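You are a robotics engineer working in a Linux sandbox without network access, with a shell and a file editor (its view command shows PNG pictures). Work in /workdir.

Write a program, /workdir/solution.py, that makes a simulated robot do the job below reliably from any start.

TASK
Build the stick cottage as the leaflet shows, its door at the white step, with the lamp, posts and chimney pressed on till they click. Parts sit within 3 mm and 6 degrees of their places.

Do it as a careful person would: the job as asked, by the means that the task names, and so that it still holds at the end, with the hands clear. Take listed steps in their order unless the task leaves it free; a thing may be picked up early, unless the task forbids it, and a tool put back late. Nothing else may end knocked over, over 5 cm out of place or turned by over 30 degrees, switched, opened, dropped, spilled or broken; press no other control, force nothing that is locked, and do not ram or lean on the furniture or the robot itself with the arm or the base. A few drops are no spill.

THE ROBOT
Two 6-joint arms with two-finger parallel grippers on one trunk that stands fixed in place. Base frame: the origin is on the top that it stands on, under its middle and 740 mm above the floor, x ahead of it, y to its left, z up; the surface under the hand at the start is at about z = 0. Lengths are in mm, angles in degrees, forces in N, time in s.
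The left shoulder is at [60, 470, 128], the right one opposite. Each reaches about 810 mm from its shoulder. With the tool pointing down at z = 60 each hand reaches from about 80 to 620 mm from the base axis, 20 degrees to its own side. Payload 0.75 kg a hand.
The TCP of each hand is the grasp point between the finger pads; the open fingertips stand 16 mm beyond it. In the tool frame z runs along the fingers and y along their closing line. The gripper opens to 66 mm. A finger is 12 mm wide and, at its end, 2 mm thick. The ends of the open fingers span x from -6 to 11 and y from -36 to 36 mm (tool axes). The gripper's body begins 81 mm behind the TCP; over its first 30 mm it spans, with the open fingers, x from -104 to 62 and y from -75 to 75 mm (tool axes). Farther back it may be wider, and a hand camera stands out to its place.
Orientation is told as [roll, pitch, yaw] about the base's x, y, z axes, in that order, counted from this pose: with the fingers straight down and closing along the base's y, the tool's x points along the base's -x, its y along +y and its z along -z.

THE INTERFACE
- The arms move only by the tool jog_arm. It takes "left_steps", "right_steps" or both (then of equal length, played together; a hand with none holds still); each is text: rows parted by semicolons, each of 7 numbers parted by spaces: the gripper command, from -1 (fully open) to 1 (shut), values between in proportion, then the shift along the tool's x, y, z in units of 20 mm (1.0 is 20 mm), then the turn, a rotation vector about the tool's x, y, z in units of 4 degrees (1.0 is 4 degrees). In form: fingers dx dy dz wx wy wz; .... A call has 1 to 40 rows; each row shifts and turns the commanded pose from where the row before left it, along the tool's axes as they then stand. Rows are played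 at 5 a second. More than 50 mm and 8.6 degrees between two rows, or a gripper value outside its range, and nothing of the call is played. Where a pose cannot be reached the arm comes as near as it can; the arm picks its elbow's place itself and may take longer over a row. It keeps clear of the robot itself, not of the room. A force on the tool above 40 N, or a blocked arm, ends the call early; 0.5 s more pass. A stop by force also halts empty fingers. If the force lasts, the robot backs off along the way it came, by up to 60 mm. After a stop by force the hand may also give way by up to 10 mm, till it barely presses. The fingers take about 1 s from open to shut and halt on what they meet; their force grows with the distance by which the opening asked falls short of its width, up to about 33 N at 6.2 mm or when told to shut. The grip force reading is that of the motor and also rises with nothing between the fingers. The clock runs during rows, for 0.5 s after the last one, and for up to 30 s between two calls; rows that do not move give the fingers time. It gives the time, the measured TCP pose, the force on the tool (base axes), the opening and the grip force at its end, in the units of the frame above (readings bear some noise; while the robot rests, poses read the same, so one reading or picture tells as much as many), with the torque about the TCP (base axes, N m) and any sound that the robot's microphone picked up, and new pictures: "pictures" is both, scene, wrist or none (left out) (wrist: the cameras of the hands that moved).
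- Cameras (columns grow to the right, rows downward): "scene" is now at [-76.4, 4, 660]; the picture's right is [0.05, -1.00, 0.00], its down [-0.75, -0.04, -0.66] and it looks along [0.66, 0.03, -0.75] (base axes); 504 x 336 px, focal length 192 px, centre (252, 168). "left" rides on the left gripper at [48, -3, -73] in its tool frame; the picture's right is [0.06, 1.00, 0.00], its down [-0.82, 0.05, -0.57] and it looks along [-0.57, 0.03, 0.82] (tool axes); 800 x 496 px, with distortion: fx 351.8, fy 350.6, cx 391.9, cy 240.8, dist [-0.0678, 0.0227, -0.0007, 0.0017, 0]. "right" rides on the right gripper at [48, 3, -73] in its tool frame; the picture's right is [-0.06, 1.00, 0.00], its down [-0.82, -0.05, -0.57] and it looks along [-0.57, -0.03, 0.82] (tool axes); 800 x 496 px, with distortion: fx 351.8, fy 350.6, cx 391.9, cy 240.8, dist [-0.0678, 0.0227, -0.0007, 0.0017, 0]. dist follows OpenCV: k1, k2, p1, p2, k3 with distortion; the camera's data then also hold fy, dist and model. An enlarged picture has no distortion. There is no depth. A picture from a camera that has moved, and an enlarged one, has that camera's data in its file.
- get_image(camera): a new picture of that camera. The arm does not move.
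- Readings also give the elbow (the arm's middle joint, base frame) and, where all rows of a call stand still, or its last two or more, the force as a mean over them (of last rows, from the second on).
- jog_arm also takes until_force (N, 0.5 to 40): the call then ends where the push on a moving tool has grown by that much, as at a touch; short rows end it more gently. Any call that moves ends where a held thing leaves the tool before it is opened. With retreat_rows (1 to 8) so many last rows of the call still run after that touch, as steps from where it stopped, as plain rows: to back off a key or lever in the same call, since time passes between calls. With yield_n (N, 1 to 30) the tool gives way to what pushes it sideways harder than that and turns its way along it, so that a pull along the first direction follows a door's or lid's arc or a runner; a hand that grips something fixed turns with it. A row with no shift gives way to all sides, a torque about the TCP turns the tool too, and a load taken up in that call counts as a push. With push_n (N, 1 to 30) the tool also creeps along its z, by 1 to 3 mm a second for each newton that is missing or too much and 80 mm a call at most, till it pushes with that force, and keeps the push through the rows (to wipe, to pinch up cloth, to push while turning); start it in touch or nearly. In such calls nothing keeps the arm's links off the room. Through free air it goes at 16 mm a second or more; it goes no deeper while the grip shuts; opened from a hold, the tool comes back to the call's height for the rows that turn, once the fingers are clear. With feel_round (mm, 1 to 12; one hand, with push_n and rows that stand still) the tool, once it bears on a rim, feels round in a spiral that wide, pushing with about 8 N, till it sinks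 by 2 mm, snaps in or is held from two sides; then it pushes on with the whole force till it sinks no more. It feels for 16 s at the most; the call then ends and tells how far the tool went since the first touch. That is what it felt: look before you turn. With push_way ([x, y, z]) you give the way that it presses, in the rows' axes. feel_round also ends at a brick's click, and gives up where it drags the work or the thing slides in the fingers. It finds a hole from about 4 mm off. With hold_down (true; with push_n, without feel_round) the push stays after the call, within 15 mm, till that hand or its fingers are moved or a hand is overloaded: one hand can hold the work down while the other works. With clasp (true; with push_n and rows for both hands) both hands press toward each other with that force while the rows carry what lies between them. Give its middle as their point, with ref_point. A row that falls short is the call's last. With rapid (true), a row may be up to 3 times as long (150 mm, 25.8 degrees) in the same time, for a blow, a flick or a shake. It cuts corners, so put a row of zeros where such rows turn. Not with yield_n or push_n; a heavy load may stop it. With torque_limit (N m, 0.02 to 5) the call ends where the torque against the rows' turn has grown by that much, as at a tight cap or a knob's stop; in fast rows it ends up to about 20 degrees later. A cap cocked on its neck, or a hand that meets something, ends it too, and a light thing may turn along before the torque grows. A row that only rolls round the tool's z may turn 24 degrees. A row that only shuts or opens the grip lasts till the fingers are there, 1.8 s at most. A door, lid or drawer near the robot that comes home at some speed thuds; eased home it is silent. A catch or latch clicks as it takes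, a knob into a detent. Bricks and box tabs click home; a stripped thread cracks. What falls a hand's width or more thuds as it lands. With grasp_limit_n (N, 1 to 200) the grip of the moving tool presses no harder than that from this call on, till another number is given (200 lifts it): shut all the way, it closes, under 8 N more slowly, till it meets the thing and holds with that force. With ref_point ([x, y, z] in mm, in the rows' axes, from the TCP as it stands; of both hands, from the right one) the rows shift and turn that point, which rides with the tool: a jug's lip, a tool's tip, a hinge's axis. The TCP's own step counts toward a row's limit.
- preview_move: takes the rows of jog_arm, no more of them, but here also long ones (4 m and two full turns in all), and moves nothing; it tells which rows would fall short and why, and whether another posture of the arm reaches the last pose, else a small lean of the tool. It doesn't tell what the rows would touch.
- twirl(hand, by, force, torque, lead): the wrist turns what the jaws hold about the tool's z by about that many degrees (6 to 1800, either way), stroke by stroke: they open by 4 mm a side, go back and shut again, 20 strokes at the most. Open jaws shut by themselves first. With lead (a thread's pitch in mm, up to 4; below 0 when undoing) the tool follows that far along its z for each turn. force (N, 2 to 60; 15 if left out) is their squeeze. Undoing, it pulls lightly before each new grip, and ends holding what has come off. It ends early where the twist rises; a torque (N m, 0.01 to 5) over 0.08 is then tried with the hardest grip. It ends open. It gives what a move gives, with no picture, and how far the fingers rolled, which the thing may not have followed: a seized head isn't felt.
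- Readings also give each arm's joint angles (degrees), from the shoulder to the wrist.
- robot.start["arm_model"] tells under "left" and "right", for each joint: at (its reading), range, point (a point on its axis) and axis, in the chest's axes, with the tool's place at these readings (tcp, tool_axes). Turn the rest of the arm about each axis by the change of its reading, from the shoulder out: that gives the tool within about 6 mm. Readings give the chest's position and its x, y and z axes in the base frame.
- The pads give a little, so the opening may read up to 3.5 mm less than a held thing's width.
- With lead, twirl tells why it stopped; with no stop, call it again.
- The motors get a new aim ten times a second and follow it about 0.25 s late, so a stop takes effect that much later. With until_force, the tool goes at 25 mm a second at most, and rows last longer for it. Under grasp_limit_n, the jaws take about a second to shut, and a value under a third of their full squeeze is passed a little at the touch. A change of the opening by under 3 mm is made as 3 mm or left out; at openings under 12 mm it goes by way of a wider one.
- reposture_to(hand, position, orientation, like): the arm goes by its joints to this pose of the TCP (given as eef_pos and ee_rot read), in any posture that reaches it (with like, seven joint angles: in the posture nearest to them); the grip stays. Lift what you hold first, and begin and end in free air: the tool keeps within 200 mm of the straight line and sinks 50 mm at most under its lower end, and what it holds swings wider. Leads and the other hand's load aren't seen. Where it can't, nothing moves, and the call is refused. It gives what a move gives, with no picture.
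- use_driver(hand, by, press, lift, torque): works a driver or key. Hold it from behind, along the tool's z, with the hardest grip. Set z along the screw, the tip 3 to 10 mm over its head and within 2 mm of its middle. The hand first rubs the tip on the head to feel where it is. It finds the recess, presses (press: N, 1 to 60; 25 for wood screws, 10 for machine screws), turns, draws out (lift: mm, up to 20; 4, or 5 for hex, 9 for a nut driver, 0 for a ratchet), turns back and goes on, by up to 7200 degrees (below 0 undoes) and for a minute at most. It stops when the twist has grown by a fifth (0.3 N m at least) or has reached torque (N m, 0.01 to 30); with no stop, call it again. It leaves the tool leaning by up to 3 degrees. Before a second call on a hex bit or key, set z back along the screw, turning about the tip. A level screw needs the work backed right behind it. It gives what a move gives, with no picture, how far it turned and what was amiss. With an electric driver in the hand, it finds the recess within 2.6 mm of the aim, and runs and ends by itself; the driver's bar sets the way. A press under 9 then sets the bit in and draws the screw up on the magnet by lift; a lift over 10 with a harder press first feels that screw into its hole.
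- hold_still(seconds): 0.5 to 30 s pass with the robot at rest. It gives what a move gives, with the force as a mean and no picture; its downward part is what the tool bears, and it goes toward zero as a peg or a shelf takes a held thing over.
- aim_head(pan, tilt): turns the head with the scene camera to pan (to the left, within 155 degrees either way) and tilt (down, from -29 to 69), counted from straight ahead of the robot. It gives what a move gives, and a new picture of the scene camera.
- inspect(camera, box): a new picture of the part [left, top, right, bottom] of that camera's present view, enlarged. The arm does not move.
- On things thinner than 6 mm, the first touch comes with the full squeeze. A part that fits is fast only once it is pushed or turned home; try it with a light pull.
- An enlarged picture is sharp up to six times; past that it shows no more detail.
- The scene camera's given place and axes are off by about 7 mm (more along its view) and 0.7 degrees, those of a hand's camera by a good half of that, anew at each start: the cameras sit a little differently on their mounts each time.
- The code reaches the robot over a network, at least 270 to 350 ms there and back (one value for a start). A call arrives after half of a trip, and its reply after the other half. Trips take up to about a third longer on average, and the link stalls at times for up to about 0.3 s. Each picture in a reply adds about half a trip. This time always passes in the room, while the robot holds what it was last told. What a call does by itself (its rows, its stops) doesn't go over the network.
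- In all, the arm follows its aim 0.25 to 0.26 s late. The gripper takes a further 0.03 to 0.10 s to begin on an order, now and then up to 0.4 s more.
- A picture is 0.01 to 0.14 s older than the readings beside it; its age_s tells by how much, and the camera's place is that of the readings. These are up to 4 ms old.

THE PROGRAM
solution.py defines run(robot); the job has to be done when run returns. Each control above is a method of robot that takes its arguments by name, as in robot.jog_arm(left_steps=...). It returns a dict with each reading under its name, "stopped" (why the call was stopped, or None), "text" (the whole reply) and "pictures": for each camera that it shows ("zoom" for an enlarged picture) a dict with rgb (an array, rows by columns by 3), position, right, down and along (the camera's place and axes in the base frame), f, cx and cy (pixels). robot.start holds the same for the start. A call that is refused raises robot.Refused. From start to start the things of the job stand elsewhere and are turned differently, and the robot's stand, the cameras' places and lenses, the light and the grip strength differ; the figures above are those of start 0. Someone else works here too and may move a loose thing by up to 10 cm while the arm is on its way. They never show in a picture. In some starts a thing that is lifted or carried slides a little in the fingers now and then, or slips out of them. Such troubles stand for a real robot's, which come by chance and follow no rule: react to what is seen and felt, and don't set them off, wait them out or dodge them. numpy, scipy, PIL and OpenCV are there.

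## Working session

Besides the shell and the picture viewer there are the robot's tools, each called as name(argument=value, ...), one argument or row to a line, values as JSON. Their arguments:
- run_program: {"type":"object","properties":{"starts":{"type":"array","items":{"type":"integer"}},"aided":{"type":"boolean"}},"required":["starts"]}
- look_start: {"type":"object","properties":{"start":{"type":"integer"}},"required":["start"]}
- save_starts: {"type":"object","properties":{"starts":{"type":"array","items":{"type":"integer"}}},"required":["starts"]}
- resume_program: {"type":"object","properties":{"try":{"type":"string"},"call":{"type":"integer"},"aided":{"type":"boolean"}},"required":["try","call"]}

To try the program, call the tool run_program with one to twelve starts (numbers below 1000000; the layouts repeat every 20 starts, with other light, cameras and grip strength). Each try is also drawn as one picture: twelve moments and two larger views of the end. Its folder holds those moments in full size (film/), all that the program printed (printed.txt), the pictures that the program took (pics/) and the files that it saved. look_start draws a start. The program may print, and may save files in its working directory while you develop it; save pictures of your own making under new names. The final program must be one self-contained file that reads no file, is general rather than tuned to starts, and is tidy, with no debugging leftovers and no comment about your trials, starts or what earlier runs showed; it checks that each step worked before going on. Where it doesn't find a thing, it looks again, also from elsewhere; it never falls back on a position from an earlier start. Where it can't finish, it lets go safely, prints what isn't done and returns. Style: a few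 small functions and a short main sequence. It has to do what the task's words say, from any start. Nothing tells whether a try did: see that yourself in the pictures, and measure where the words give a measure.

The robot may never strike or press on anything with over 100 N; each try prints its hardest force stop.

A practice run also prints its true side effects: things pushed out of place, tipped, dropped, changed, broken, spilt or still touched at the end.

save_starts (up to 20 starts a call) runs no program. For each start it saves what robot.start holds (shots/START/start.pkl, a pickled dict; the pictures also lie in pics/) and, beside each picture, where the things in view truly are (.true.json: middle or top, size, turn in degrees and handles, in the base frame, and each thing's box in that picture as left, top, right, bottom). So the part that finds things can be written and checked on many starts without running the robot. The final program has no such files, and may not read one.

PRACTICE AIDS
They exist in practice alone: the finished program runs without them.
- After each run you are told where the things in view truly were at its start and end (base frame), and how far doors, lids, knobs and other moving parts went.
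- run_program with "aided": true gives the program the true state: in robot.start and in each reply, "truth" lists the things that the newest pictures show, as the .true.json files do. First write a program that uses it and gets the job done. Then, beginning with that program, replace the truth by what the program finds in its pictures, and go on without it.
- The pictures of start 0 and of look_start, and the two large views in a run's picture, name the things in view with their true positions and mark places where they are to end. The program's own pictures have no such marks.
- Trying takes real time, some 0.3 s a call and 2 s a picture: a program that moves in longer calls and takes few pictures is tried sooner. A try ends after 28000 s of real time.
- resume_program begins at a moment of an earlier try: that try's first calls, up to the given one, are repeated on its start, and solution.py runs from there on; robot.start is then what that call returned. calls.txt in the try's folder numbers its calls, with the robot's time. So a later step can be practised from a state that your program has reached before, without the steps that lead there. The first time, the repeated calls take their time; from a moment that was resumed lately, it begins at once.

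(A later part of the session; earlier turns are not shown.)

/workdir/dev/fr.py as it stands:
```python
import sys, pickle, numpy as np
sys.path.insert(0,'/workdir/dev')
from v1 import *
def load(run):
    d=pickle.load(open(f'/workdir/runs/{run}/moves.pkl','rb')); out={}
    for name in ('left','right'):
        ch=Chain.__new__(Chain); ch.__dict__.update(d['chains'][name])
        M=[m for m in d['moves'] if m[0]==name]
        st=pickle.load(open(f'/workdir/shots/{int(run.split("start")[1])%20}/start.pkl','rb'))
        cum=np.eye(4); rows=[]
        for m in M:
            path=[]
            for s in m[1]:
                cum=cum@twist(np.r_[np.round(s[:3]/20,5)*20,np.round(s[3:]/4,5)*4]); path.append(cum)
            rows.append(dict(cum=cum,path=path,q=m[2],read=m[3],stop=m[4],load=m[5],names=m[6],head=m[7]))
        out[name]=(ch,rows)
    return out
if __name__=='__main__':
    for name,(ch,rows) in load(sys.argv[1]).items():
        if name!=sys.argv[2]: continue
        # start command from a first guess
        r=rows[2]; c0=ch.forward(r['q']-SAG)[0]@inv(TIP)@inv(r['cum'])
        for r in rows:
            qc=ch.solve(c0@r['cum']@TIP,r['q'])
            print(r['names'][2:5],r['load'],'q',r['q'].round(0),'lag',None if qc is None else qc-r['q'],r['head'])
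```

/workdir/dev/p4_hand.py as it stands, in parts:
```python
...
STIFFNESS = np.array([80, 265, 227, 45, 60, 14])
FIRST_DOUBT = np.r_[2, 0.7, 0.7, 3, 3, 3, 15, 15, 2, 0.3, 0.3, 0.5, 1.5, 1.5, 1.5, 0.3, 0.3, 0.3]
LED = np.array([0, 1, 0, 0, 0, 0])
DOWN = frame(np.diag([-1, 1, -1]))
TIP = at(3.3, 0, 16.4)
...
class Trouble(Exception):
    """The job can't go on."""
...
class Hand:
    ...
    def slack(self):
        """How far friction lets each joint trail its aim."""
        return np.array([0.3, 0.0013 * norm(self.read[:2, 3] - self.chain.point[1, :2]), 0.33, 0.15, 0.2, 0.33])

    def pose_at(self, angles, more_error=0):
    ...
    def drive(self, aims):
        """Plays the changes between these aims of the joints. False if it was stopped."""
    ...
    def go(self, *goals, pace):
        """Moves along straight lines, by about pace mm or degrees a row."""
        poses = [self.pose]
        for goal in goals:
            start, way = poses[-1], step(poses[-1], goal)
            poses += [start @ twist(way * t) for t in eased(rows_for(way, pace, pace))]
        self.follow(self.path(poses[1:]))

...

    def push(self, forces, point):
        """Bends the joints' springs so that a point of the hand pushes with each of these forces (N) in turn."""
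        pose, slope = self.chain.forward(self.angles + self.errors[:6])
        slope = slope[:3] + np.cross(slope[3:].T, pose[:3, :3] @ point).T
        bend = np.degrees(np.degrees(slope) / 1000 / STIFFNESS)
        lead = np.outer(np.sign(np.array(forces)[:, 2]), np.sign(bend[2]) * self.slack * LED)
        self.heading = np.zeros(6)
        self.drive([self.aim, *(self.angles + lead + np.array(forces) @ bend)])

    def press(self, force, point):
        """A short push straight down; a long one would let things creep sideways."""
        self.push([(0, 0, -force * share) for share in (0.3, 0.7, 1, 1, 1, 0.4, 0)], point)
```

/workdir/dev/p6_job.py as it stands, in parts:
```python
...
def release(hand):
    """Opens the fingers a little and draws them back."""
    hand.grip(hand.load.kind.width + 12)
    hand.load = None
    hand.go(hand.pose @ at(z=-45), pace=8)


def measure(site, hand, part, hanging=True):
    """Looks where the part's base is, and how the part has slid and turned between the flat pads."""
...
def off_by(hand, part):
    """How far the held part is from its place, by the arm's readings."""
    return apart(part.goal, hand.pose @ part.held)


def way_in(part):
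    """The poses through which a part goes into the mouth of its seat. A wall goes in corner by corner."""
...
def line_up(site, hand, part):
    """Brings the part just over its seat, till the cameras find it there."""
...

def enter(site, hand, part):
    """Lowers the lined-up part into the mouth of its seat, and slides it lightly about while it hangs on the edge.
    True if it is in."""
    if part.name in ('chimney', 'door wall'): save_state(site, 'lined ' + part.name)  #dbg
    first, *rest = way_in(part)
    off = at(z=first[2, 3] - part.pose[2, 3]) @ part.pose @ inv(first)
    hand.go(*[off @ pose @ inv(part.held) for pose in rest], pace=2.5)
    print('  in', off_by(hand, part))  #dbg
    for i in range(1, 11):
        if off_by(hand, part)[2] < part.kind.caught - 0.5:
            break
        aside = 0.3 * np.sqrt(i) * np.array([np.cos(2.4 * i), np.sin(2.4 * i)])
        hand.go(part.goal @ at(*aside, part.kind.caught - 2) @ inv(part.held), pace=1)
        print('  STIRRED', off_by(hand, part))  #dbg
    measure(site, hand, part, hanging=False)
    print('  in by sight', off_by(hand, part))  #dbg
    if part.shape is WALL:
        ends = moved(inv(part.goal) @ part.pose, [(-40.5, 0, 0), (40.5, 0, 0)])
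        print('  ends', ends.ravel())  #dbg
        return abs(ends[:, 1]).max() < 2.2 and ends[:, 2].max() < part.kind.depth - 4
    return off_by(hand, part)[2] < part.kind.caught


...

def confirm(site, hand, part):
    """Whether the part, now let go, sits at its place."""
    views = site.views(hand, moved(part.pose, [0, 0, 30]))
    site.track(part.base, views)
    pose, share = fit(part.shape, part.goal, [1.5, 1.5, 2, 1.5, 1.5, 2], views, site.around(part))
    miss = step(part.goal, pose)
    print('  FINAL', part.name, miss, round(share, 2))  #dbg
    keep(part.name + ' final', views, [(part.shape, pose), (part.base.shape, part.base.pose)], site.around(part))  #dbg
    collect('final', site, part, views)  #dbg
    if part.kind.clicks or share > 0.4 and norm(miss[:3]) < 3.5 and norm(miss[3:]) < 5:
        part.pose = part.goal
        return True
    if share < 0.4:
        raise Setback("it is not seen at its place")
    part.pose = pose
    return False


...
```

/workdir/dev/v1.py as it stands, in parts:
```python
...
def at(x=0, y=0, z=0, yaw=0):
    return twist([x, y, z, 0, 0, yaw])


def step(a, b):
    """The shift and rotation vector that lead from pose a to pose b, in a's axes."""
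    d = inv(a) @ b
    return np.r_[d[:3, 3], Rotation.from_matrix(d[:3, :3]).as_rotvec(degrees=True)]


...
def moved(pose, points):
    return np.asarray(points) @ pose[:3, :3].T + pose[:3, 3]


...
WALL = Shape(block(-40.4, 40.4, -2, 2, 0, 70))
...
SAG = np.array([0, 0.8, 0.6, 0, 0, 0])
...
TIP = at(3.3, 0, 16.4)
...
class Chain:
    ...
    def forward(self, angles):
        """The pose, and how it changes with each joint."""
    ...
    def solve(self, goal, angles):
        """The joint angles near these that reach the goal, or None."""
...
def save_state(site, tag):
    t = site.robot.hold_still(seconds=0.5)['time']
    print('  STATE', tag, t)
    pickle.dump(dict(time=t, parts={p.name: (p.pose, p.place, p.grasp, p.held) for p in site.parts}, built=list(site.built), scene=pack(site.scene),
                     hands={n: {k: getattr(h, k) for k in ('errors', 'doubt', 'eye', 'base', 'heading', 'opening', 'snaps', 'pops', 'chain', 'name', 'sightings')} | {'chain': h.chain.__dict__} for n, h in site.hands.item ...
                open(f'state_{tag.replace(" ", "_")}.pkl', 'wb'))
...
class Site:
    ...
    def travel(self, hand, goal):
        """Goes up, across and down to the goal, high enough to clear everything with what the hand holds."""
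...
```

```bash
cd /workdir; cat runs/047*/printed.txt
```

```text
big [ 0.11  0.    0.   -0.    0.   -0.1 ] [ 54.2  37.   42.4  15.5  81.9 -33.2] [ 54.2   36.94  42.51  15.52  81.87 -33.25] [6.6, 9.8, 3.6] 851.4
big [ 0.26  0.03  2.4   0.09 -0.19 -0.08] [ 54.2  37.   42.   15.5  82.2 -33.2] [ 54.22  36.92  42.11  15.42  82.11 -33.2 ] [6.1, 7.9, 3.8] 853.5
big [ 0.41 -0.63 -1.21 -0.1   0.   -0.1 ] [ 54.2  37.   42.6  15.5  81.9 -33.2] [ 54.15  36.86  42.87  15.49  81.71 -33.35] [7.3, 10.4, 4.4] 855.6
big [ 0.56 -0.17  2.    0.09 -0.19 -0.08] [ 54.2  37.   42.1  15.5  82.1 -33.2] [ 54.18  36.89  42.23  15.43  82.03 -33.26] [5.0, 7.9, 3.9] 857.7
big [ 0.44  0.    1.   -0.   -0.09 -0.14] [ 54.2  37.   42.3  15.5  82.  -33.2] [ 54.21  37.    42.21  15.43  82.05 -33.17] [7.5, 9.5, 4.4] 859.8
big [ 0.64  0.13  1.61  0.1  -0.1  -0.14] [ 54.2  37.1  41.9  15.5  82.2 -33.2] [ 54.18  37.01  42.11  15.49  82.07 -33.18] [5.8, 8.9, 4.7] 862.0
big [ 0.86  0.03  2.3   0.09 -0.19 -0.08] [ 54.2  37.1  41.8  15.5  82.2 -33.2] [ 54.17  37.04  41.92  15.43  82.19 -33.23] [5.6, 8.4, 3.3] 864.1
big [ 0.63 -0.23 -0.31 -0.1  -0.09 -0.04] [ 54.2  37.1  42.3  15.5  82.  -33.3] [ 54.18  37.04  42.37  15.42  81.98 -33.33] [6.9, 9.4, 4.2] 866.2
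fine [-0.  -0.1  0.3  0.  -0.  -0. ] [ 54.2  37.1  42.2  15.5  82.1 -33.2] [ 54.14  36.93  42.45  15.45  81.9  -33.27] [7.0, 9.1, 3.7] 874.0
fine [ 0.09  0.03  1.51  0.1  -0.    0.1 ] [ 54.2  37.1  42.   15.5  82.2 -33.2] [ 54.11  36.99  42.14  15.54  82.1  -33.34] [5.5, 8.2, 4.2] 877.8
fine [ 0.1 -0.2  1.   0.  -0.  -0. ] [ 54.1  37.   42.1  15.5  82.1 -33.2] [ 54.13  36.97  42.25  15.45  82.07 -33.24] [7.1, 9.6, 4.0] 881.8
fine [ 0.1 -0.4  1.3  0.  -0.  -0. ] [ 54.1  37.   42.1  15.5  82.2 -33.2] [ 54.12  36.93  42.26  15.45  82.1  -33.25] [5.9, 8.9, 4.0] 885.7
fine [ 0.2 -0.5  0.7  0.  -0.  -0. ] [ 54.1  37.   42.2  15.5  82.1 -33.3] [ 54.1   36.88  42.46  15.46  81.95 -33.3 ] [6.6, 9.8, 3.8] 889.6
fine [ 0.3 -0.6  0.7  0.  -0.  -0. ] [ 54.1  37.   42.2  15.5  82.1 -33.3] [ 54.09  36.88  42.47  15.47  81.95 -33.32] [6.4, 8.5, 3.7] 893.4
fine [ 0.3 -0.7  0.7  0.  -0.  -0. ] [ 54.1  37.   42.3  15.5  82.1 -33.3] [ 54.08  36.85  42.52  15.47  81.93 -33.33] [6.9, 9.9, 4.5] 897.3
fine [ 0.18 -1.13 -0.41 -0.1   0.1  -0.06] [ 54.1  37.   42.5  15.5  82.  -33.3] [ 54.06  36.78  42.83  15.48  81.82 -33.32] [6.9, 9.8, 4.1] 901.2
side [-0.71  0.8   0.1   0.   -0.    0.1 ] [ 53.9  37.4  42.4  15.5  82.  -33.2] [ 53.84  37.4   42.48  15.5   82.03 -33.3 ] [10.0, 13.9, 4.6] 909.0
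side [-0.9  0.3 -1.1 -0.   0.   0. ] [ 53.9  37.2  43.1  15.5  81.7 -33.3] [ 53.84  37.11  43.23  15.49  81.57 -33.33] [9.8, 14.1, 4.4] 913.0
side [-1.2  0.3 -0.7 -0.   0.   0. ] [ 53.9  37.1  43.1  15.5  81.7 -33.3] [ 53.86  37.08  43.22  15.48  81.61 -33.29] [9.2, 13.3, 4.9] 916.9
side [-1.9 -0.1 -0.8 -0.   0.   0. ] [ 53.9  36.9  43.4  15.5  81.5 -33.3] [ 53.9   36.81  43.7   15.48  81.38 -33.31] [11.0, 13.6, 3.7] 920.8
side [-1.8  0.1 -1.5 -0.   0.   0. ] [ 53.9  36.9  43.7  15.5  81.3 -33.3] [ 53.9   36.85  43.77  15.48  81.28 -33.34] [9.9, 13.0, 4.6] 924.7
side [-2.4  0.3 -1.8 -0.   0.   0. ] [ 54.   36.8  43.8  15.5  81.2 -33.2] [ 53.97  36.77  43.97  15.46  81.14 -33.31] [10.4, 13.0, 4.8] 928.7
side [-2.9  0.3 -1.4 -0.   0.   0. ] [ 54.   36.8  43.9  15.5  81.2 -33.2] [ 54.01  36.69  44.04  15.45  81.15 -33.26] [9.6, 13.2, 4.1] 932.6
side [-3.51  0.2  -0.7   0.   -0.    0.1 ] [ 54.1  36.7  43.9  15.4  81.3 -33.2] [ 54.05  36.61  44.04  15.47  81.24 -33.3 ] [10.3, 12.9, 4.0] 936.5
still [-0.2 -0.   0.1 -0.   0.   0. ] [ 54.1  36.7  43.9  15.4  81.3 -33.3] [ 54.07  36.58  44.08  15.46  81.23 -33.29] [9.6, 12.6, 3.2] 938.1
still [-0.3 -0.1  0.3 -0.   0.   0. ] [ 54.1  36.6  43.9  15.4  81.3 -33.3] [ 54.07  36.54  44.1   15.46  81.24 -33.28] [8.4, 11.3, 3.9] 939.6
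still [-0.17  0.23 -0.4   0.09 -0.1  -0.04] [ 54.1  36.6  44.2  15.4  81.1 -33.3] [ 54.09  36.44  44.44  15.43  80.87 -33.32] [9.2, 12.4, 3.9] 941.0
still [-0.37  0.13 -0.3   0.09 -0.1  -0.04] [ 54.1  36.5  44.2  15.4  81.1 -33.3] [ 54.1   36.38  44.53  15.43  80.84 -33.32] [9.5, 12.1, 3.4] 942.5
still [-0.47  0.03  0.1   0.09 -0.1  -0.04] [ 54.1  36.5  44.2  15.4  81.  -33.3] [ 54.11  36.36  44.49  15.43  80.89 -33.3 ] [7.6, 11.5, 4.0] 944.0
still [-0.57 -0.07  0.2   0.09 -0.1  -0.04] [ 54.1  36.5  44.3  15.4  81.  -33.3] [ 54.11  36.31  44.55  15.43  80.88 -33.3 ] [8.5, 10.2, 3.1] 945.5
hold [-0.78 -0.07  0.5   0.09 -0.1   0.06] [ 54.2  36.4  44.3  15.4  81.  -33.3] [ 54.11  36.32  44.48  15.46  80.97 -33.38] [7.2, 10.4, 1.7] 947.4
hold [-1.08  0.13  0.7   0.09 -0.1   0.06] [ 54.2  36.4  44.3  15.4  81.  -33.3] [ 54.15  36.33  44.43  15.44  81.   -33.33] [5.9, 8.0, 3.1] 949.3
hold [-1.18  0.03  0.9   0.09 -0.1   0.06] [ 54.2  36.3  44.4  15.4  81.  -33.3] [ 54.16  36.29  44.45  15.44  81.01 -33.32] [6.1, 8.5, 1.4] 951.2
tiny [-1.28  0.03  1.1   0.09 -0.1   0.06] [ 54.2  36.3  44.4  15.4  81.  -33.3] [ 54.17  36.28  44.43  15.44  81.04 -33.3 ] [6.6, 8.1, 2.5] 952.3
tiny [-1.25  0.15  1.21  0.19 -0.19  0.02] [ 54.2  36.3  44.4  15.4  81.  -33.3] [ 54.18  36.15  44.66  15.4   80.79 -33.31] [6.8, 9.7, 3.1] 953.4
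tiny [-1.35  0.25  1.11  0.19 -0.19  0.02] [ 54.2  36.3  44.4  15.4  81.  -33.3] [ 54.2   36.16  44.68  15.4   80.77 -33.3 ] [6.2, 9.3, 2.9] 954.4
tiny [-1.14  0.58  1.22  0.29 -0.2   0.02] [ 54.2  36.3  44.5  15.4  80.8 -33.3] [ 54.18  36.18  44.63  15.46  80.71 -33.33] [7.9, 11.0, 3.9] 955.5
tiny [-1.24  0.58  1.22  0.29 -0.2   0.02] [ 54.2  36.2  44.5  15.4  80.8 -33.3] [ 54.19  36.16  44.67  15.46  80.69 -33.33] [7.9, 11.0, 4.0] 956.8
tiny [-1.22  0.68  1.31  0.28 -0.29  0.08] [ 54.2  36.2  44.5  15.4  80.7 -33.3] [ 54.22  36.16  44.65  15.4   80.68 -33.38] [8.5, 11.3, 3.0] 957.9
tiny [-1.22  0.81  1.22  0.38 -0.3   0.08] [ 54.2  36.2  44.6  15.4  80.7 -33.4] [ 54.21  36.09  44.83  15.46  80.5  -33.43] [7.3, 9.6, 2.9] 959.1
tiny [-1.22  0.71  1.22  0.38 -0.3   0.08] [ 54.2  36.2  44.6  15.4  80.7 -33.4] [ 54.2   36.06  44.87  15.46  80.48 -33.45] [7.2, 10.6, 3.3] 960.1
tiny [-1.12  0.91  0.52  0.38 -0.3   0.08] [ 54.2  36.2  44.8  15.4  80.5 -33.4] [ 54.2   36.1   44.95  15.47  80.37 -33.47] [8.1, 10.9, 3.8] 961.2
tiny [-1.22  0.81  0.52  0.38 -0.3   0.08] [ 54.2  36.1  44.9  15.4  80.5 -33.4] [ 54.21  36.05  45.03  15.47  80.34 -33.48] [7.5, 9.9, 4.3] 962.4
tiny [-1.32  0.78  0.51  0.28 -0.29  0.08] [ 54.2  36.1  44.9  15.4  80.5 -33.4] [ 54.23  36.13  44.86  15.4   80.5  -33.41] [6.6, 10.3, 3.3] 963.6
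tiny [-1.32  0.68 -0.59  0.28 -0.29  0.08] [ 54.2  36.1  45.1  15.4  80.3 -33.4] [ 54.23  36.04  45.22  15.41  80.23 -33.49] [8.1, 9.5, 4.1] 964.7
tiny [-1.42  0.68 -0.59  0.28 -0.29  0.08] [ 54.2  36.1  45.2  15.4  80.3 -33.4] [ 54.24  36.02  45.26  15.41  80.22 -33.49] [7.5, 9.3, 4.3] 965.9
tiny [-1.52  0.58 -0.59  0.28 -0.29  0.08] [ 54.2  36.1  45.2  15.4  80.3 -33.5] [ 54.24  35.98  45.34  15.41  80.18 -33.5 ] [6.9, 9.3, 3.0] 966.9
tiny [-1.52  0.58 -0.59  0.28 -0.29  0.08] [ 54.2  36.   45.2  15.4  80.3 -33.5] [ 54.24  35.98  45.34  15.41  80.18 -33.5 ] [7.1, 9.5, 2.7] 968.0
tiny [-1.55  0.75 -2.69  0.19 -0.19  0.02] [ 54.3  36.   45.6  15.4  80.  -33.5] [ 54.25  36.06  45.58  15.42  79.98 -33.47] [8.0, 12.3, 3.4] 969.2
tiny [-1.65  0.75 -2.69  0.19 -0.19  0.02] [ 54.3  36.   45.6  15.4  79.9 -33.5] [ 54.26  36.04  45.62  15.42  79.96 -33.47] [7.8, 11.2, 4.6] 970.3
tiny [-1.75  0.65 -2.69  0.19 -0.19  0.02] [ 54.3  36.   45.7  15.4  79.9 -33.5] [ 54.26  35.99  45.7   15.42  79.93 -33.48] [7.1, 10.4, 3.2] 971.5
tiny [-1.65  0.65 -3.89  0.19 -0.19  0.02] [ 54.3  36.   45.9  15.4  79.7 -33.6] [ 54.25  35.95  45.99  15.44  79.68 -33.56] [7.5, 10.6, 3.4] 972.6
tiny [-1.75  0.55 -3.89  0.19 -0.19  0.02] [ 54.3  36.   46.   15.4  79.7 -33.6] [ 54.26  35.91  46.07  15.44  79.65 -33.56] [7.8, 10.9, 3.6] 973.7
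tiny [-1.85  0.55 -3.89  0.19 -0.19  0.02] [ 54.3  35.9  46.   15.4  79.7 -33.6] [ 54.26  35.89  46.11  15.43  79.63 -33.56] [7.9, 10.3, 3.0] 974.8
tiny [-1.65  0.75 -4.89  0.19 -0.19  0.02] [ 54.3  35.9  46.3  15.4  79.4 -33.6] [ 54.26  35.94  46.22  15.44  79.48 -33.61] [8.5, 11.3, 4.0] 976.0
tiny [-1.75  0.65 -4.79  0.19 -0.19  0.02] [ 54.3  35.9  46.3  15.4  79.4 -33.6] [ 54.26  35.9   46.27  15.44  79.47 -33.61] [6.9, 9.0, 2.7] 977.0
tiny [-1.85  0.65 -4.79  0.19 -0.19  0.12] [ 54.3  35.9  46.3  15.4  79.4 -33.6] [ 54.26  35.91  46.25  15.48  79.5  -33.7 ] [5.5, 8.6, 2.3] 978.1
```

```bash
cd /workdir && cat > dev/fr3.py <<'E'
from fr import *
import glob,os
runs=sys.argv[1:]
T=[]
for run in runs:
    for name,(ch,rows) in load(run).items():
        for a,b in zip(rows,rows[1:]):
            cmd=inv(a['cum'])@b['cum']
            if np.allclose(cmd,np.eye(4)): continue
            def free(r): 
                n=r['names']
                if 'press' in n: return False
                if ('enter' in n or 'send_home' in n) and 'wall' not in r['load']: return False
                return True
            if not(free(a) and free(b)) or 'release' in b['names']: continue
            # the previous commanded pose, about
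            qa=a['q']+np.array([.3,.6,.5,.15,.2,.33])*a['head']-SAG
            ca=ch.forward(qa)[0]@inv(TIP)
            qb=ch.solve(ca@cmd@TIP,b['q'])
            if qb is None: continue
            r=(b['q']-a['q'])-(qb-qa)
            la,lb=[abs(ch.forward(x['q'])[1][2])*57.3 for x in (a,b)]
            big=norm(step(np.eye(4),cmd)[:3])>80
            T.append(dict(r=r,sa=a['head'],sb=b['head'],la=la,lb=lb,run=run,name=name,big=big,n=b['names'][2:4],qa=a['q'],qb=b['q'],load=b['load']))
def rob(A,y):
    w=np.ones(len(y))
    for _ in range(10):
        c=np.linalg.lstsq(A*w[:,None],y*w,rcond=None)[0]; e=y-A@c; s=1.48*np.median(abs(e)); w=1/np.sqrt(1+(e/2/s)**2)
    return c,s
if __name__=='__main__':
  for j in range(6):
    X=[t for t in T if t['sa'][j] and t['sb'][j] and not t['big']]
    y=np.array([t['r'][j] for t in X])
    A=np.array([[t['sa'][j],-t['sb'][j],(t['sa'][j]-t['sb'][j])*(t['lb'][j]-np.mean([x['lb'][j] for x in X]))/100,1] for t in X])
    print('joint',j,len(X),'flips',sum(t['sa'][j]!=t['sb'][j] for t in X),'mean lever',np.mean([x['lb'][j] for x in X]).round(),*rob(A,y))
  for j in (0,1,2):
    print('joint',j)
    for run in runs:
      for name in ('left','right'):
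        X=[t for t in T if t['sa'][j]*t['sb'][j]<0 and not t['big'] and t['run']==run and t['name']==name]
        print(run,name,' '.join(f"{t['lb'][max(j,1)]:.0f}/{t['qb'][2]:.0f}:{t['r'][j]/2/t['sa'][j]:.2f}" for t in sorted(X,key=lambda t:t['qb'][2])))
E
cd dev && ../py fr3.py 046_start2016 046_start2017 046_start2018 046_start2019
```

```text
joint 0 204 flips 36 mean lever 0.0 [0.28 0.28 0.   0.  ] 0.09742523235333195
joint 1 280 flips 92 mean lever 449.0 [0.64 0.63 0.13 0.  ] 0.1878714317162632
joint 2 280 flips 85 mean lever 298.0 [ 0.47  0.43  0.23 -0.04] 0.32685741013238395
joint 3 226 flips 71 mean lever 14.0 [0.1  0.14 0.23 0.02] 0.19264062622765532
joint 4 280 flips 83 mean lever 13.0 [0.22 0.07 0.1  0.14] 0.2874465459539303
joint 5 235 flips 68 mean lever 0.0 [0.24 0.24 8.2  0.03] 0.209769606287818
joint 0
046_start2016 left 533/49:0.26 471/73:0.28 396/99:0.20 379/103:0.31 345/112:0.39 335/113:0.32 280/125:0.30
046_start2016 right 565/46:0.27 521/53:0.38 433/101:0.27 370/105:0.12 318/125:0.28 276/127:0.27
046_start2017 left 520/57:0.31 456/77:0.36 398/97:0.23 380/102:0.17 346/110:0.17 335/112:0.17 279/124:0.33
046_start2017 right 559/46:0.36 432/100:0.32 314/127:0.25 272/130:0.21
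046_start2018 left 526/49:0.32 464/80:0.16 401/94:0.31 347/111:0.25 409/113:0.29
046_start2018 right 514/56:0.28 528/58:0.30 437/96:0.26 285/123:0.17 305/125:0.34
046_start2019 left 321/114:0.36
046_start2019 right 530/63:0.23
joint 1
046_start2016 left 538/28:0.74 575/40:1.07 533/57:0.55 535/59:0.54 434/94:0.58 396/99:0.78 395/100:0.61 379/103:0.63 378/104:0.61 335/113:0.55 343/113:0.47 333/115:0.42 280/125:0.42 279/126:0.31
046_start2016 right 565/46:0.36 538/46:1.10 544/50:0.79 567/51:0.69 521/53:0.74 521/53:0.75 544/55:0.73 433/101:0.60 430/102:0.59 392/106:0.51 367/107:0.56 316/126:0.54 276/127:0.27 274/129:0.35
046_start2017 left 572/43:0.88 520/57:0.75 527/58:0.39 520/67:0.88 435/96:0.68 398/97:0.60 395/99:0.58 380/102:0.67 378/104:0.65 346/110:0.36 335/112:0.45 342/112:0.43 332/114:0.44 279/124:0.55 276/125:0.44
046_start2017 right 528/35:0.52 575/45:0.84 559/46:0.78 544/48:0.68 551/50:0.45 550/52:0.66 553/55:0.94 548/56:0.66 529/58:0.65 432/100:0.52 428/101:0.55 385/106:0.55 365/108:0.53 313/128:0.41 272/130:0.49 271/131:0.39
046_start2018 left 637/41:0.93 591/43:0.75 527/49:0.89 589/49:0.91 526/49:1.15 588/52:0.76 463/81:0.62 497/90:0.55 401/94:0.51 398/96:0.62 442/97:0.56 347/111:0.58 344/113:0.39 407/114:0.51
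046_start2018 right 528/46:0.82 559/46:0.96 527/49:0.69 528/52:1.02 514/56:0.75 515/57:0.86 437/96:0.55 435/96:0.58 391/101:0.61 370/110:0.51 285/123:0.47 283/124:0.36 305/126:0.47
046_start2019 left 365/106:0.61 327/114:0.70 321/114:0.48 325/115:0.69 319/116:0.36
046_start2019 right 361/113:0.65
joint 2
046_start2016 left 282/28:0.44 315/40:0.56 315/73:0.66 303/73:0.40 294/81:0.47 310/92:0.33 301/94:0.46 284/100:0.22 283/104:0.25 278/113:0.35 278/115:0.42 276/126:0.30
046_start2016 right 316/46:1.00 318/50:0.53 350/51:0.68 303/53:0.31 311/53:0.38 337/55:0.39 318/59:0.58 302/62:0.36 315/102:0.55 282/105:0.57 266/106:0.38 276/107:0.36 267/126:0.37 284/129:0.30
046_start2017 left 292/42:0.25 309/76:0.59 297/77:0.61 289/84:0.33 313/94:0.35 306/96:0.41 279/99:0.30 280/104:0.40 270/112:0.64 273/114:0.50 267/125:0.34
046_start2017 right 281/35:0.19 343/45:0.67 327/48:0.38 326/50:-0.00 328/52:0.47 345/55:0.84 346/56:0.47 329/61:0.37 328/61:0.27 308/101:0.49 258/106:0.44 286/106:0.42 276/108:0.42 272/128:0.43 290/131:0.42
046_start2018 left 303/43:0.51 306/49:0.69 356/49:0.74 299/49:1.17 368/52:0.61 296/58:0.60 355/58:0.66 291/81:0.45 343/88:0.43 336/90:0.63 271/96:0.42 313/97:0.52 274/113:0.54 331/114:0.35
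046_start2018 right 305/46:0.49 331/46:0.74 299/49:0.31 315/52:0.91 303/56:0.49 313/57:0.51 299/58:0.67 298/64:0.58 304/96:0.30 285/100:0.41 279/101:0.24 260/110:0.33 269/124:0.31 256/126:0.45
046_start2019 left 286/104:0.41 278/106:0.34 277/115:0.28 275/116:0.48
046_start2019 right 259/113:0.30
```

```bash
cd /workdir && python3 - <<'E'
p='dev/p4_hand.py'; s=open(p).read()
s=s.replace('''        return np.array([0.3, 0.0013 * norm(self.read[:2, 3] - self.chain.point[1, :2]), 0.33, 0.15, 0.2, 0.33])
''','''        reach = norm(self.read[:2, 3] - self.chain.point[1, :2])
        return np.array([0.28, 0.0014 * reach, 0.001 * reach, 0.13, 0.18, 0.26])
''')
a=s.index('    def push')
s=s[:a]+'''    def press(self, force, point):
        """Bends the joints' springs so that a point of the hand pushes straight down with this force (N).
        The push is short; a long one would let things creep sideways."""
        pose, slope = self.chain.forward(self.angles + self.errors[:6])
        sink = -(slope[:3] + np.cross(slope[3:].T, pose[:3, :3] @ point).T)[2]
        bend = force * np.degrees(np.degrees(sink) / 1000 / STIFFNESS)
        shoulder = np.eye(6)[1] * self.slack * np.sign(bend)
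        self.heading = np.zeros(6)
        self.drive([self.aim, *(self.angles + shoulder + bend * share for share in (0.3, 0.7, 1, 1, 1, 0.4)), self.angles])
'''
s=s.replace("LED = np.array([0, 1, 0, 0, 0, 0])\n","")
open(p,'w').write(s)
p='dev/p6_job.py'; s=open(p).read()
a=s.index('def enter('); b=s.index('def confirm(')
s=s[:a]+'''def enter(hand, part):
    """Lowers the lined-up part into the mouth of its seat, and slides it lightly about while it hangs on the edge."""
    first, *rest = way_in(part)
    off = at(z=first[2, 3] - part.pose[2, 3]) @ part.pose @ inv(first)
    hand.go(*[off @ pose @ inv(part.held) for pose in rest], pace=2.5)
    print('  in', off_by(hand, part))  #dbg
    for i in range(1, 8):
        height = off_by(hand, part)[2]
        if height < part.kind.caught - 0.5:
            return
        aside = 0.3 * np.sqrt(i) * np.array([np.cos(2.4 * i), np.sin(2.4 * i)])
        hand.go(part.goal @ at(*aside, height - 1.3) @ inv(part.held), pace=1)
        print('  STIRRED', off_by(hand, part))  #dbg


def is_caught(site, hand, part):
    """Whether the cameras find the part in the mouth of its seat; a wall has to be in both grooves."""
    measure(site, hand, part, hanging=False)
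    print('  in by sight', off_by(hand, part))  #dbg
    if part.shape is WALL:
        ends = moved(inv(part.goal) @ part.pose, [(-40.5, 0, 0), (40.5, 0, 0)])
        print('  ends', ends.ravel())  #dbg
        return abs(ends[:, 1]).max() < 2.2 and ends[:, 2].max() < part.kind.depth - 4
    return off_by(hand, part)[2] < part.kind.caught


def send_home(site, hand, part, clicks):
    """Takes the part from the mouth of its seat to the bottom, pressing harder till so many clicks hold."""
    if part.shape is WALL:
        hand.go(part.goal @ at(z=1) @ inv(part.held), pace=5)
    print('  down', off_by(hand, part))  #dbg
    if part.name == 'chimney': save_state(site, 'in')  #dbg
    for force in (5, 15, 18, 21, 24, 27, 27) * part.kind.clicks:
        if site.clicks < clicks and norm(off_by(hand, part)[:3]) < 12:
            hand.press(force, part.held[:3, 3])
            print('  press', force, off_by(hand, part))  #dbg


def put(site, hand, part):
    """Carries the held part to its place, seats it and lets go. One that clicks has to be heard."""
    site.travel(hand, at(z=12) @ way_in(part)[0] @ inv(part.held))
    snaps, clicks = hand.snaps, site.clicks + 1
    for _ in range(8):
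        line_up(site, hand, part)
        if part.name in ('chimney', 'door wall'): save_state(site, 'lined ' + part.name)  #dbg
        enter(hand, part)
        if part.kind.clicks and hand.snaps > snaps or is_caught(site, hand, part):
            send_home(site, hand, part, clicks)
        if hand.snaps > snaps if part.kind.clicks else off_by(hand, part)[2] < 4.5:
            part.pose = part.goal
            return release(hand)
        print('  AGAIN')  #dbg
        hand.go(at(z=part.kind.depth + 16 - off_by(hand, part)[2]) @ hand.pose, pace=4)
    raise Trouble("it does not go into its seat")


'''+s[b:]
open(p,'w').write(s)
E
./mk; ./py -c "import solution"; grep -n "AGAIN" -B12 runs/046_start2017/printed.txt | grep -v "plot plot\|by reading" | cut -c1-150; ./lg 046_start2016 046_start2017 046_start2018 | sed -E 's/ FINAL \[[^]]*\]/ F/' | cut -c1-400
```

```text
219-     held change [-0.1  -0.11 -0.12 -0.08  0.07 -0.07] 0.86 5
220-   by sight   [-0.36  0.07 -0.9  -0.41  0.22  0.03]
221-  STATE lined door wall 616.9
222-  in [-0.24 -1.58 56.13 -0.3   0.1  -0.05]
224-     held change [-0.03  0.32 -0.25  0.3   0.08  0.17] 0.87 1
225-  in by sight [-0.13  0.46 55.85 -0.38  0.43 -0.66]
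226-  ends [-40.04   0.59  56.12  40.96  -0.34  55.59]
227-  down [ 0.46  2.7   4.7   0.72 -0.31  0.12]
228:  AGAIN
##### 046_start2016
 | look left True [19.2 11.2 0.1 3.0 -0.8 3.3] [0.0 -0. 0. 0. 0. 0. ] | look right True [23.6 9.7 0.2 -0.7 1.2 0.7] [0.2 -0.0 0.1 0. 0.0 0. ] | look left True [4.7 -0.3 -0.9 -0.0 0.5 -0.1] [0.0 -0.0 -0. 0. 0. 0. ] | look right True [1.5 -1.9 -0.8 0.2 0.6 -0.0] [0.0 -0.0 -0.0 0. 0.0 -0.0] | scene 150 [-0.6 -10.7 16.9 -0.8 -0.2 -0.1]
lamp lean 0 t 18.4: | look right True [-0.2 -1.2 -0.8 -0.1 -0.2 -0.1] [-0.0 -0. 0. -0. -0.0 -0.0] seen 0.99 0.0 seen 0.98 0.0 <4/3> in [0.2 0.8 2.2] p5(0.1,-0.7,2.4) p15(0.3,-0.7,2.3) !snap p18(-0.3,-2.2,2.2) F 0.75
back right post lean 5 t 97.2: seen 0.62 0.0 seen 0.66 0.0 <3/2> in [0.1 -0.2 4.9] p5(-0.6,0.3,3.1) !snap p15 F 0.75
front right post lean 0 t 163.6: seen 0.7 0.0 seen 0.75 0.0 <4/2> in [-0.6 0.3 4.8] p5(-0.6,0.8,3.1) p15(-1.7,2.6,3.6) !snap p18(-2.2,3.4,0.8) F 0.75
back left post lean 0 t 232.9: seen 0.84 0.0 seen 0.78 0.0 <3/3> in [-0.5 0.0 6.2] STIRRED [-0.1 -0.0 4.5] p5 !snap p15 F 0.76
front left post lean 0 t 299.3: seen 0.83 0.0 seen 0.76 0.0 <1/2> in [-0.8 -1.0 8.3] STIRRED [-0.2 -1.6 7.9] STIRRED [0.1 -0.2 1.4] p5 !snap p15 F 0.71
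plain wall lean 0 t 356.2: seen 0.98 0.0 seen 1.0 0.0 | look left False [-0.7 1.1 -0.8 0.1 0.2 0.1 ] [0.7 0.3 -0.5 -0.0 0.2 0.1] {held change [0.73 0.51 -4.63 0.46 0.04 0.07] 0.84 5} <4/4> in [-1. 0.7 59.2] down [0.3 -1.6 2.4] F 0.97
left window wall lean 0 t 425.5: seen 1.0 0.0 seen 0.99 0.0 <4/3> in [-1.4 0.4 57.6] down [1.1 -0.2 1.1] F 0.95
right window wall lean 0 t 502.3: seen 0.99 0.0 seen 0.95 0.0 <6/2> in [-0.8 -0.9 59.3] down [0.8 0.7 1.6] F 0.98
door wall lean 5 t 584.6: seen 1.0 0.005 seen 0.89 0.0 <4/2> in [-0.6 -1.9 57.4] down [0.7 2.3 2.5] F 0.9
roof lean 15 t 648.9: seen 0.93 0.0 seen 0.93 0.0 <2/2> in [-0.1 0.3 2.5] F 0.81
chimney lean 5 t 700.6: seen 0.9 0.0 seen 0.85 0.0 <3/2> in [1.0 -0.1 4.1] p5 !snap p15 F 0.84 | CLICKS 6 t 768.5
##### 046_start2017
 | look left True [6.8 17.4 2.8 0.3 1.6 -0.7] [0.0 0.0 0. -0. 0. -0. ] | look right True [4.4 9.6 0.9 1.2 1.0 1.6] [0.1 0.0 0.0 -0. 0.0 -0. ] | look left True [4.8 -0.5 -1. -0.9 -0.2 0.5] [-0.0 0.1 -0.1 -0.0 -0.0 0. ] | look right True [-2.9 -0.9 -0.3 0.1 -0.4 -0.1] [-0.0 -0.0 -0.0 0.0 -0.0 0. ] | scene 150 [-8.6 -4.6 -6.1 -0.4 0.4 -0.2]
lamp lean 0 t 18.1: | look right True [0.8 0.3 0.3 -0.2 0.1 0.0] [0.0 0.0 0. -0.0 0.0 0.0] seen 0.98 0.0 seen 0.99 0.0 | look right False [1.7 -0.5 0.1 -0.0 0.0 0.0] [0.1 0.1 0.1 -0.0 0.0 -0.0] <5/2> in [0.5 1.2 1.9] p5 p15(0.2,2.0,5.0) !snap p18(-0.6,0.6,2.1) F 0.8
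back right post lean 10 t 97.3: seen 0.85 0.0 seen 0.73 0.0 | look left False [2.6 -0.2 -0.2 0. 0.1 0.0] [0.1 -0.1 0.1 0. 0.0 0.0] <3/3> in [-1.0 -1.3 8.9] STIRRED [0.0 -0.7 8.6] STIRRED [-1.7 1.1 2.4] p5 !snap p15 F 0.84
front right post lean 0 t 162.4: seen 0.76 0.0 seen 0.82 0.0 <3/3> in [-2.1 0.1 5.0] p5(-0.5,0.8,2.6) !snap p15 F 0.81
back left post lean 0 t 234.7: seen 0.86 0.0 seen 0.83 0.0 <2/2> in [-0.2 0.7 5.8] p5(-2.3,3.1,2.3) !snap p15(-4.0,4.8,0.2) F 0.77
front left post lean 0 t 292.5: seen 0.85 0.0 seen 0.81 0.0 <2/2> in [-0.9 0.1 5.6] p5(-0.7,1.7,2.2) !snap p15(-1.8,3.4,0.1) F 0.72
plain wall lean 0 t 355.0: seen 0.99 0.0 seen 0.93 0.0 <3/2> in [-0.8 -0.3 58.6] down [0.1 0.5 3.0] F 0.96
left window wall lean 0 t 419.2: seen 0.96 0.0 seen 0.93 0.0 <2/2> in [-1.8 1.3 56.7] down [2.2 -0.6 2.6] F 0.93
right window wall lean 0 t 487.1: seen 0.96 0.0 seen 0.95 0.0 <5/3> in [0.4 -0.4 58.1] down [1.0 0.2 2.0] F 0.97
door wall lean 10 t 565.0: seen 0.88 0.0 seen 0.91 0.0 <2/2> in [-0.2 -1.6 56.1] down [0.5 2.7 4.7] | AGAIN <5/2> in [-0.6 -1.3 55.3] down [0.0 2.5 2.5] F 0.85
roof lean 15 t 674.0: seen 0.93 0.0 seen 0.94 0.0 <3/2> in [-1.0 0.6 1.5] F 0.84
chimney lean 10 t 739.0: seen 0.9 0.0 seen 0.91 0.0 <2/2> in [-0.1 0.3 7.0] STIRRED [-1.4 -0.6 1.7] p5 !snap p15 F 0.85 | CLICKS 6 t 806.5
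##### 046_start2018
 | look left True [-3.4 -3.3 -0.2 -1.7 -1.3 -0.2] [-0.0 0. -0. -0. -0. -0. ] | look right True [8.3 -2.2 1.2 -0.9 1. -2. ] [0.0 0. 0.0 -0. 0. -0. ] | look left True [-3.6 0.5 -0.3 0.1 -0.3 0.1 ] [-0.0 -0.0 0. 0. -0. 0. ] | look right True [4.6 1.8 -0.5 0.4 0.8 0.1] [0.0 -0.0 -0.0 0. 0.0 0. ] | scene 150 [3.3 -3.7 0.8 -0.2 -0.4 -0.2]
lamp lean 0 t 18.5: seen 0.99 0.0 seen 0.99 0.0 <2/2> in [-0.2 1.0 1.8] p5 !snap p15 F 0.74
back right post lean 30 t 80.6: seen 0.75 0.0 seen 0.72 0.019 <3/3> in [-0.5 -2.4 8.1] STIRRED [-0.1 1.2 2.4] p5 !snap p15(-0.4,2.2,-0.3) F 0.78
front right post lean 15 t 145.4: seen 0.77 0.0 seen 0.73 0.0 <1/2> in [0.8 -1.5 8.0] STIRRED [0.8 -1.4 7.9] STIRRED [-0.9 0.9 1.6] p5 !snap p15(-1.6,3.5,0.4) F 0.71
back left post lean 5 t 200.0: seen 0.84 0.0 seen 0.73 0.0 <3/2> in [-0.1 -0.3 8.0] STIRRED [-0.3 0.4 1.6] p5 !snap p15 F 0.72
front left post lean 0 t 264.1: seen 0.86 0.0 seen 0.81 0.0 <1/2> in [0.5 -0.8 7.9] STIRRED [0.5 -0.9 7.8] STIRRED [0.6 -1.0 7.7] STIRRED [-0.2 0.6 1.6] p5 !snap p15(-1.2,1.0,-3.1) F 0.71
plain wall lean 25 t 326.8: seen 0.84 0.0 seen 0.83 0.0 {held change [3.02 -0.25 -0.4 -0.21 -2.17 -0.28] 0.88 5} <2/2> in [0.4 2.0 56.3] down [0.6 -2.0 3.6] F 0.91
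left window wall lean 5 t 383.5: seen 0.92 0.0 seen 0.91 0.0 <3/2> in [-1.0 0.6 57.7] down [0.9 -0.5 2.2] F 0.91
right window wall lean 0 t 455.1: seen 1.0 0.0 seen 1.0 0.0 <5/2> in [-0.7 -0.9 57.7] down [1.9 0.3 1.3] F 0.97
door wall lean 0 t 521.1: seen 1.0 0.008 seen 1.0 0.0 <4/3> in [-0.4 -1.0 58.2] down [-0.3 1.6 2.6] F 0.94
roof lean 10 t 593.7: seen 0.93 0.0 seen 0.93 0.0 <2/2> in [0.1 0.5 2.3] F 0.82
chimney lean 0 t 644.8: seen 0.91 0.0 seen 0.96 0.0 <2/2> in [0.4 -0.2 3.1] p5 !snap p15 F 0.89 | CLICKS 6 t 719.5
```

```bash
cd /workdir && sed -i 's/else off_by(hand, part)\[2\] < 4.5:/else off_by(hand, part)[2] < min(part.kind.caught, 7):/' dev/p6_job.py && ./mk && grep -n "min(part.kind.caught" solution.py; cat > chk <<'E'
#!/usr/bin/env python3
# judge a run by the truth at its end
import sys,re,glob,math,json,os
for d in sys.argv[1:]:
    for r in sorted(glob.glob(f'/workdir/runs/{d}*')):
        print(r.split('/')[-1], [f for f in os.listdir(r) if not f.startswith(('k','d0','state','sets'))])
E
chmod +x chk; ./chk 046
```

```text
1105:        if hand.snaps > snaps if part.kind.clicks else off_by(hand, part)[2] < min(part.kind.caught, 7):
046_start2016 ['film', 'calls.txt', 'solution.py', 'printed.txt', 'moves.pkl', 'pics', 'film.png']
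046_start2017 ['film', 'calls.txt', 'solution.py', 'printed.txt', 'moves.pkl', 'pics', 'film.png']
046_start2018 ['film', 'calls.txt', 'solution.py', 'printed.txt', 'moves.pkl', 'pics', 'film.png']
046_start2019 ['film', 'calls.txt', 'solution.py', 'printed.txt', 'moves.pkl', 'pics', 'film.png']
```

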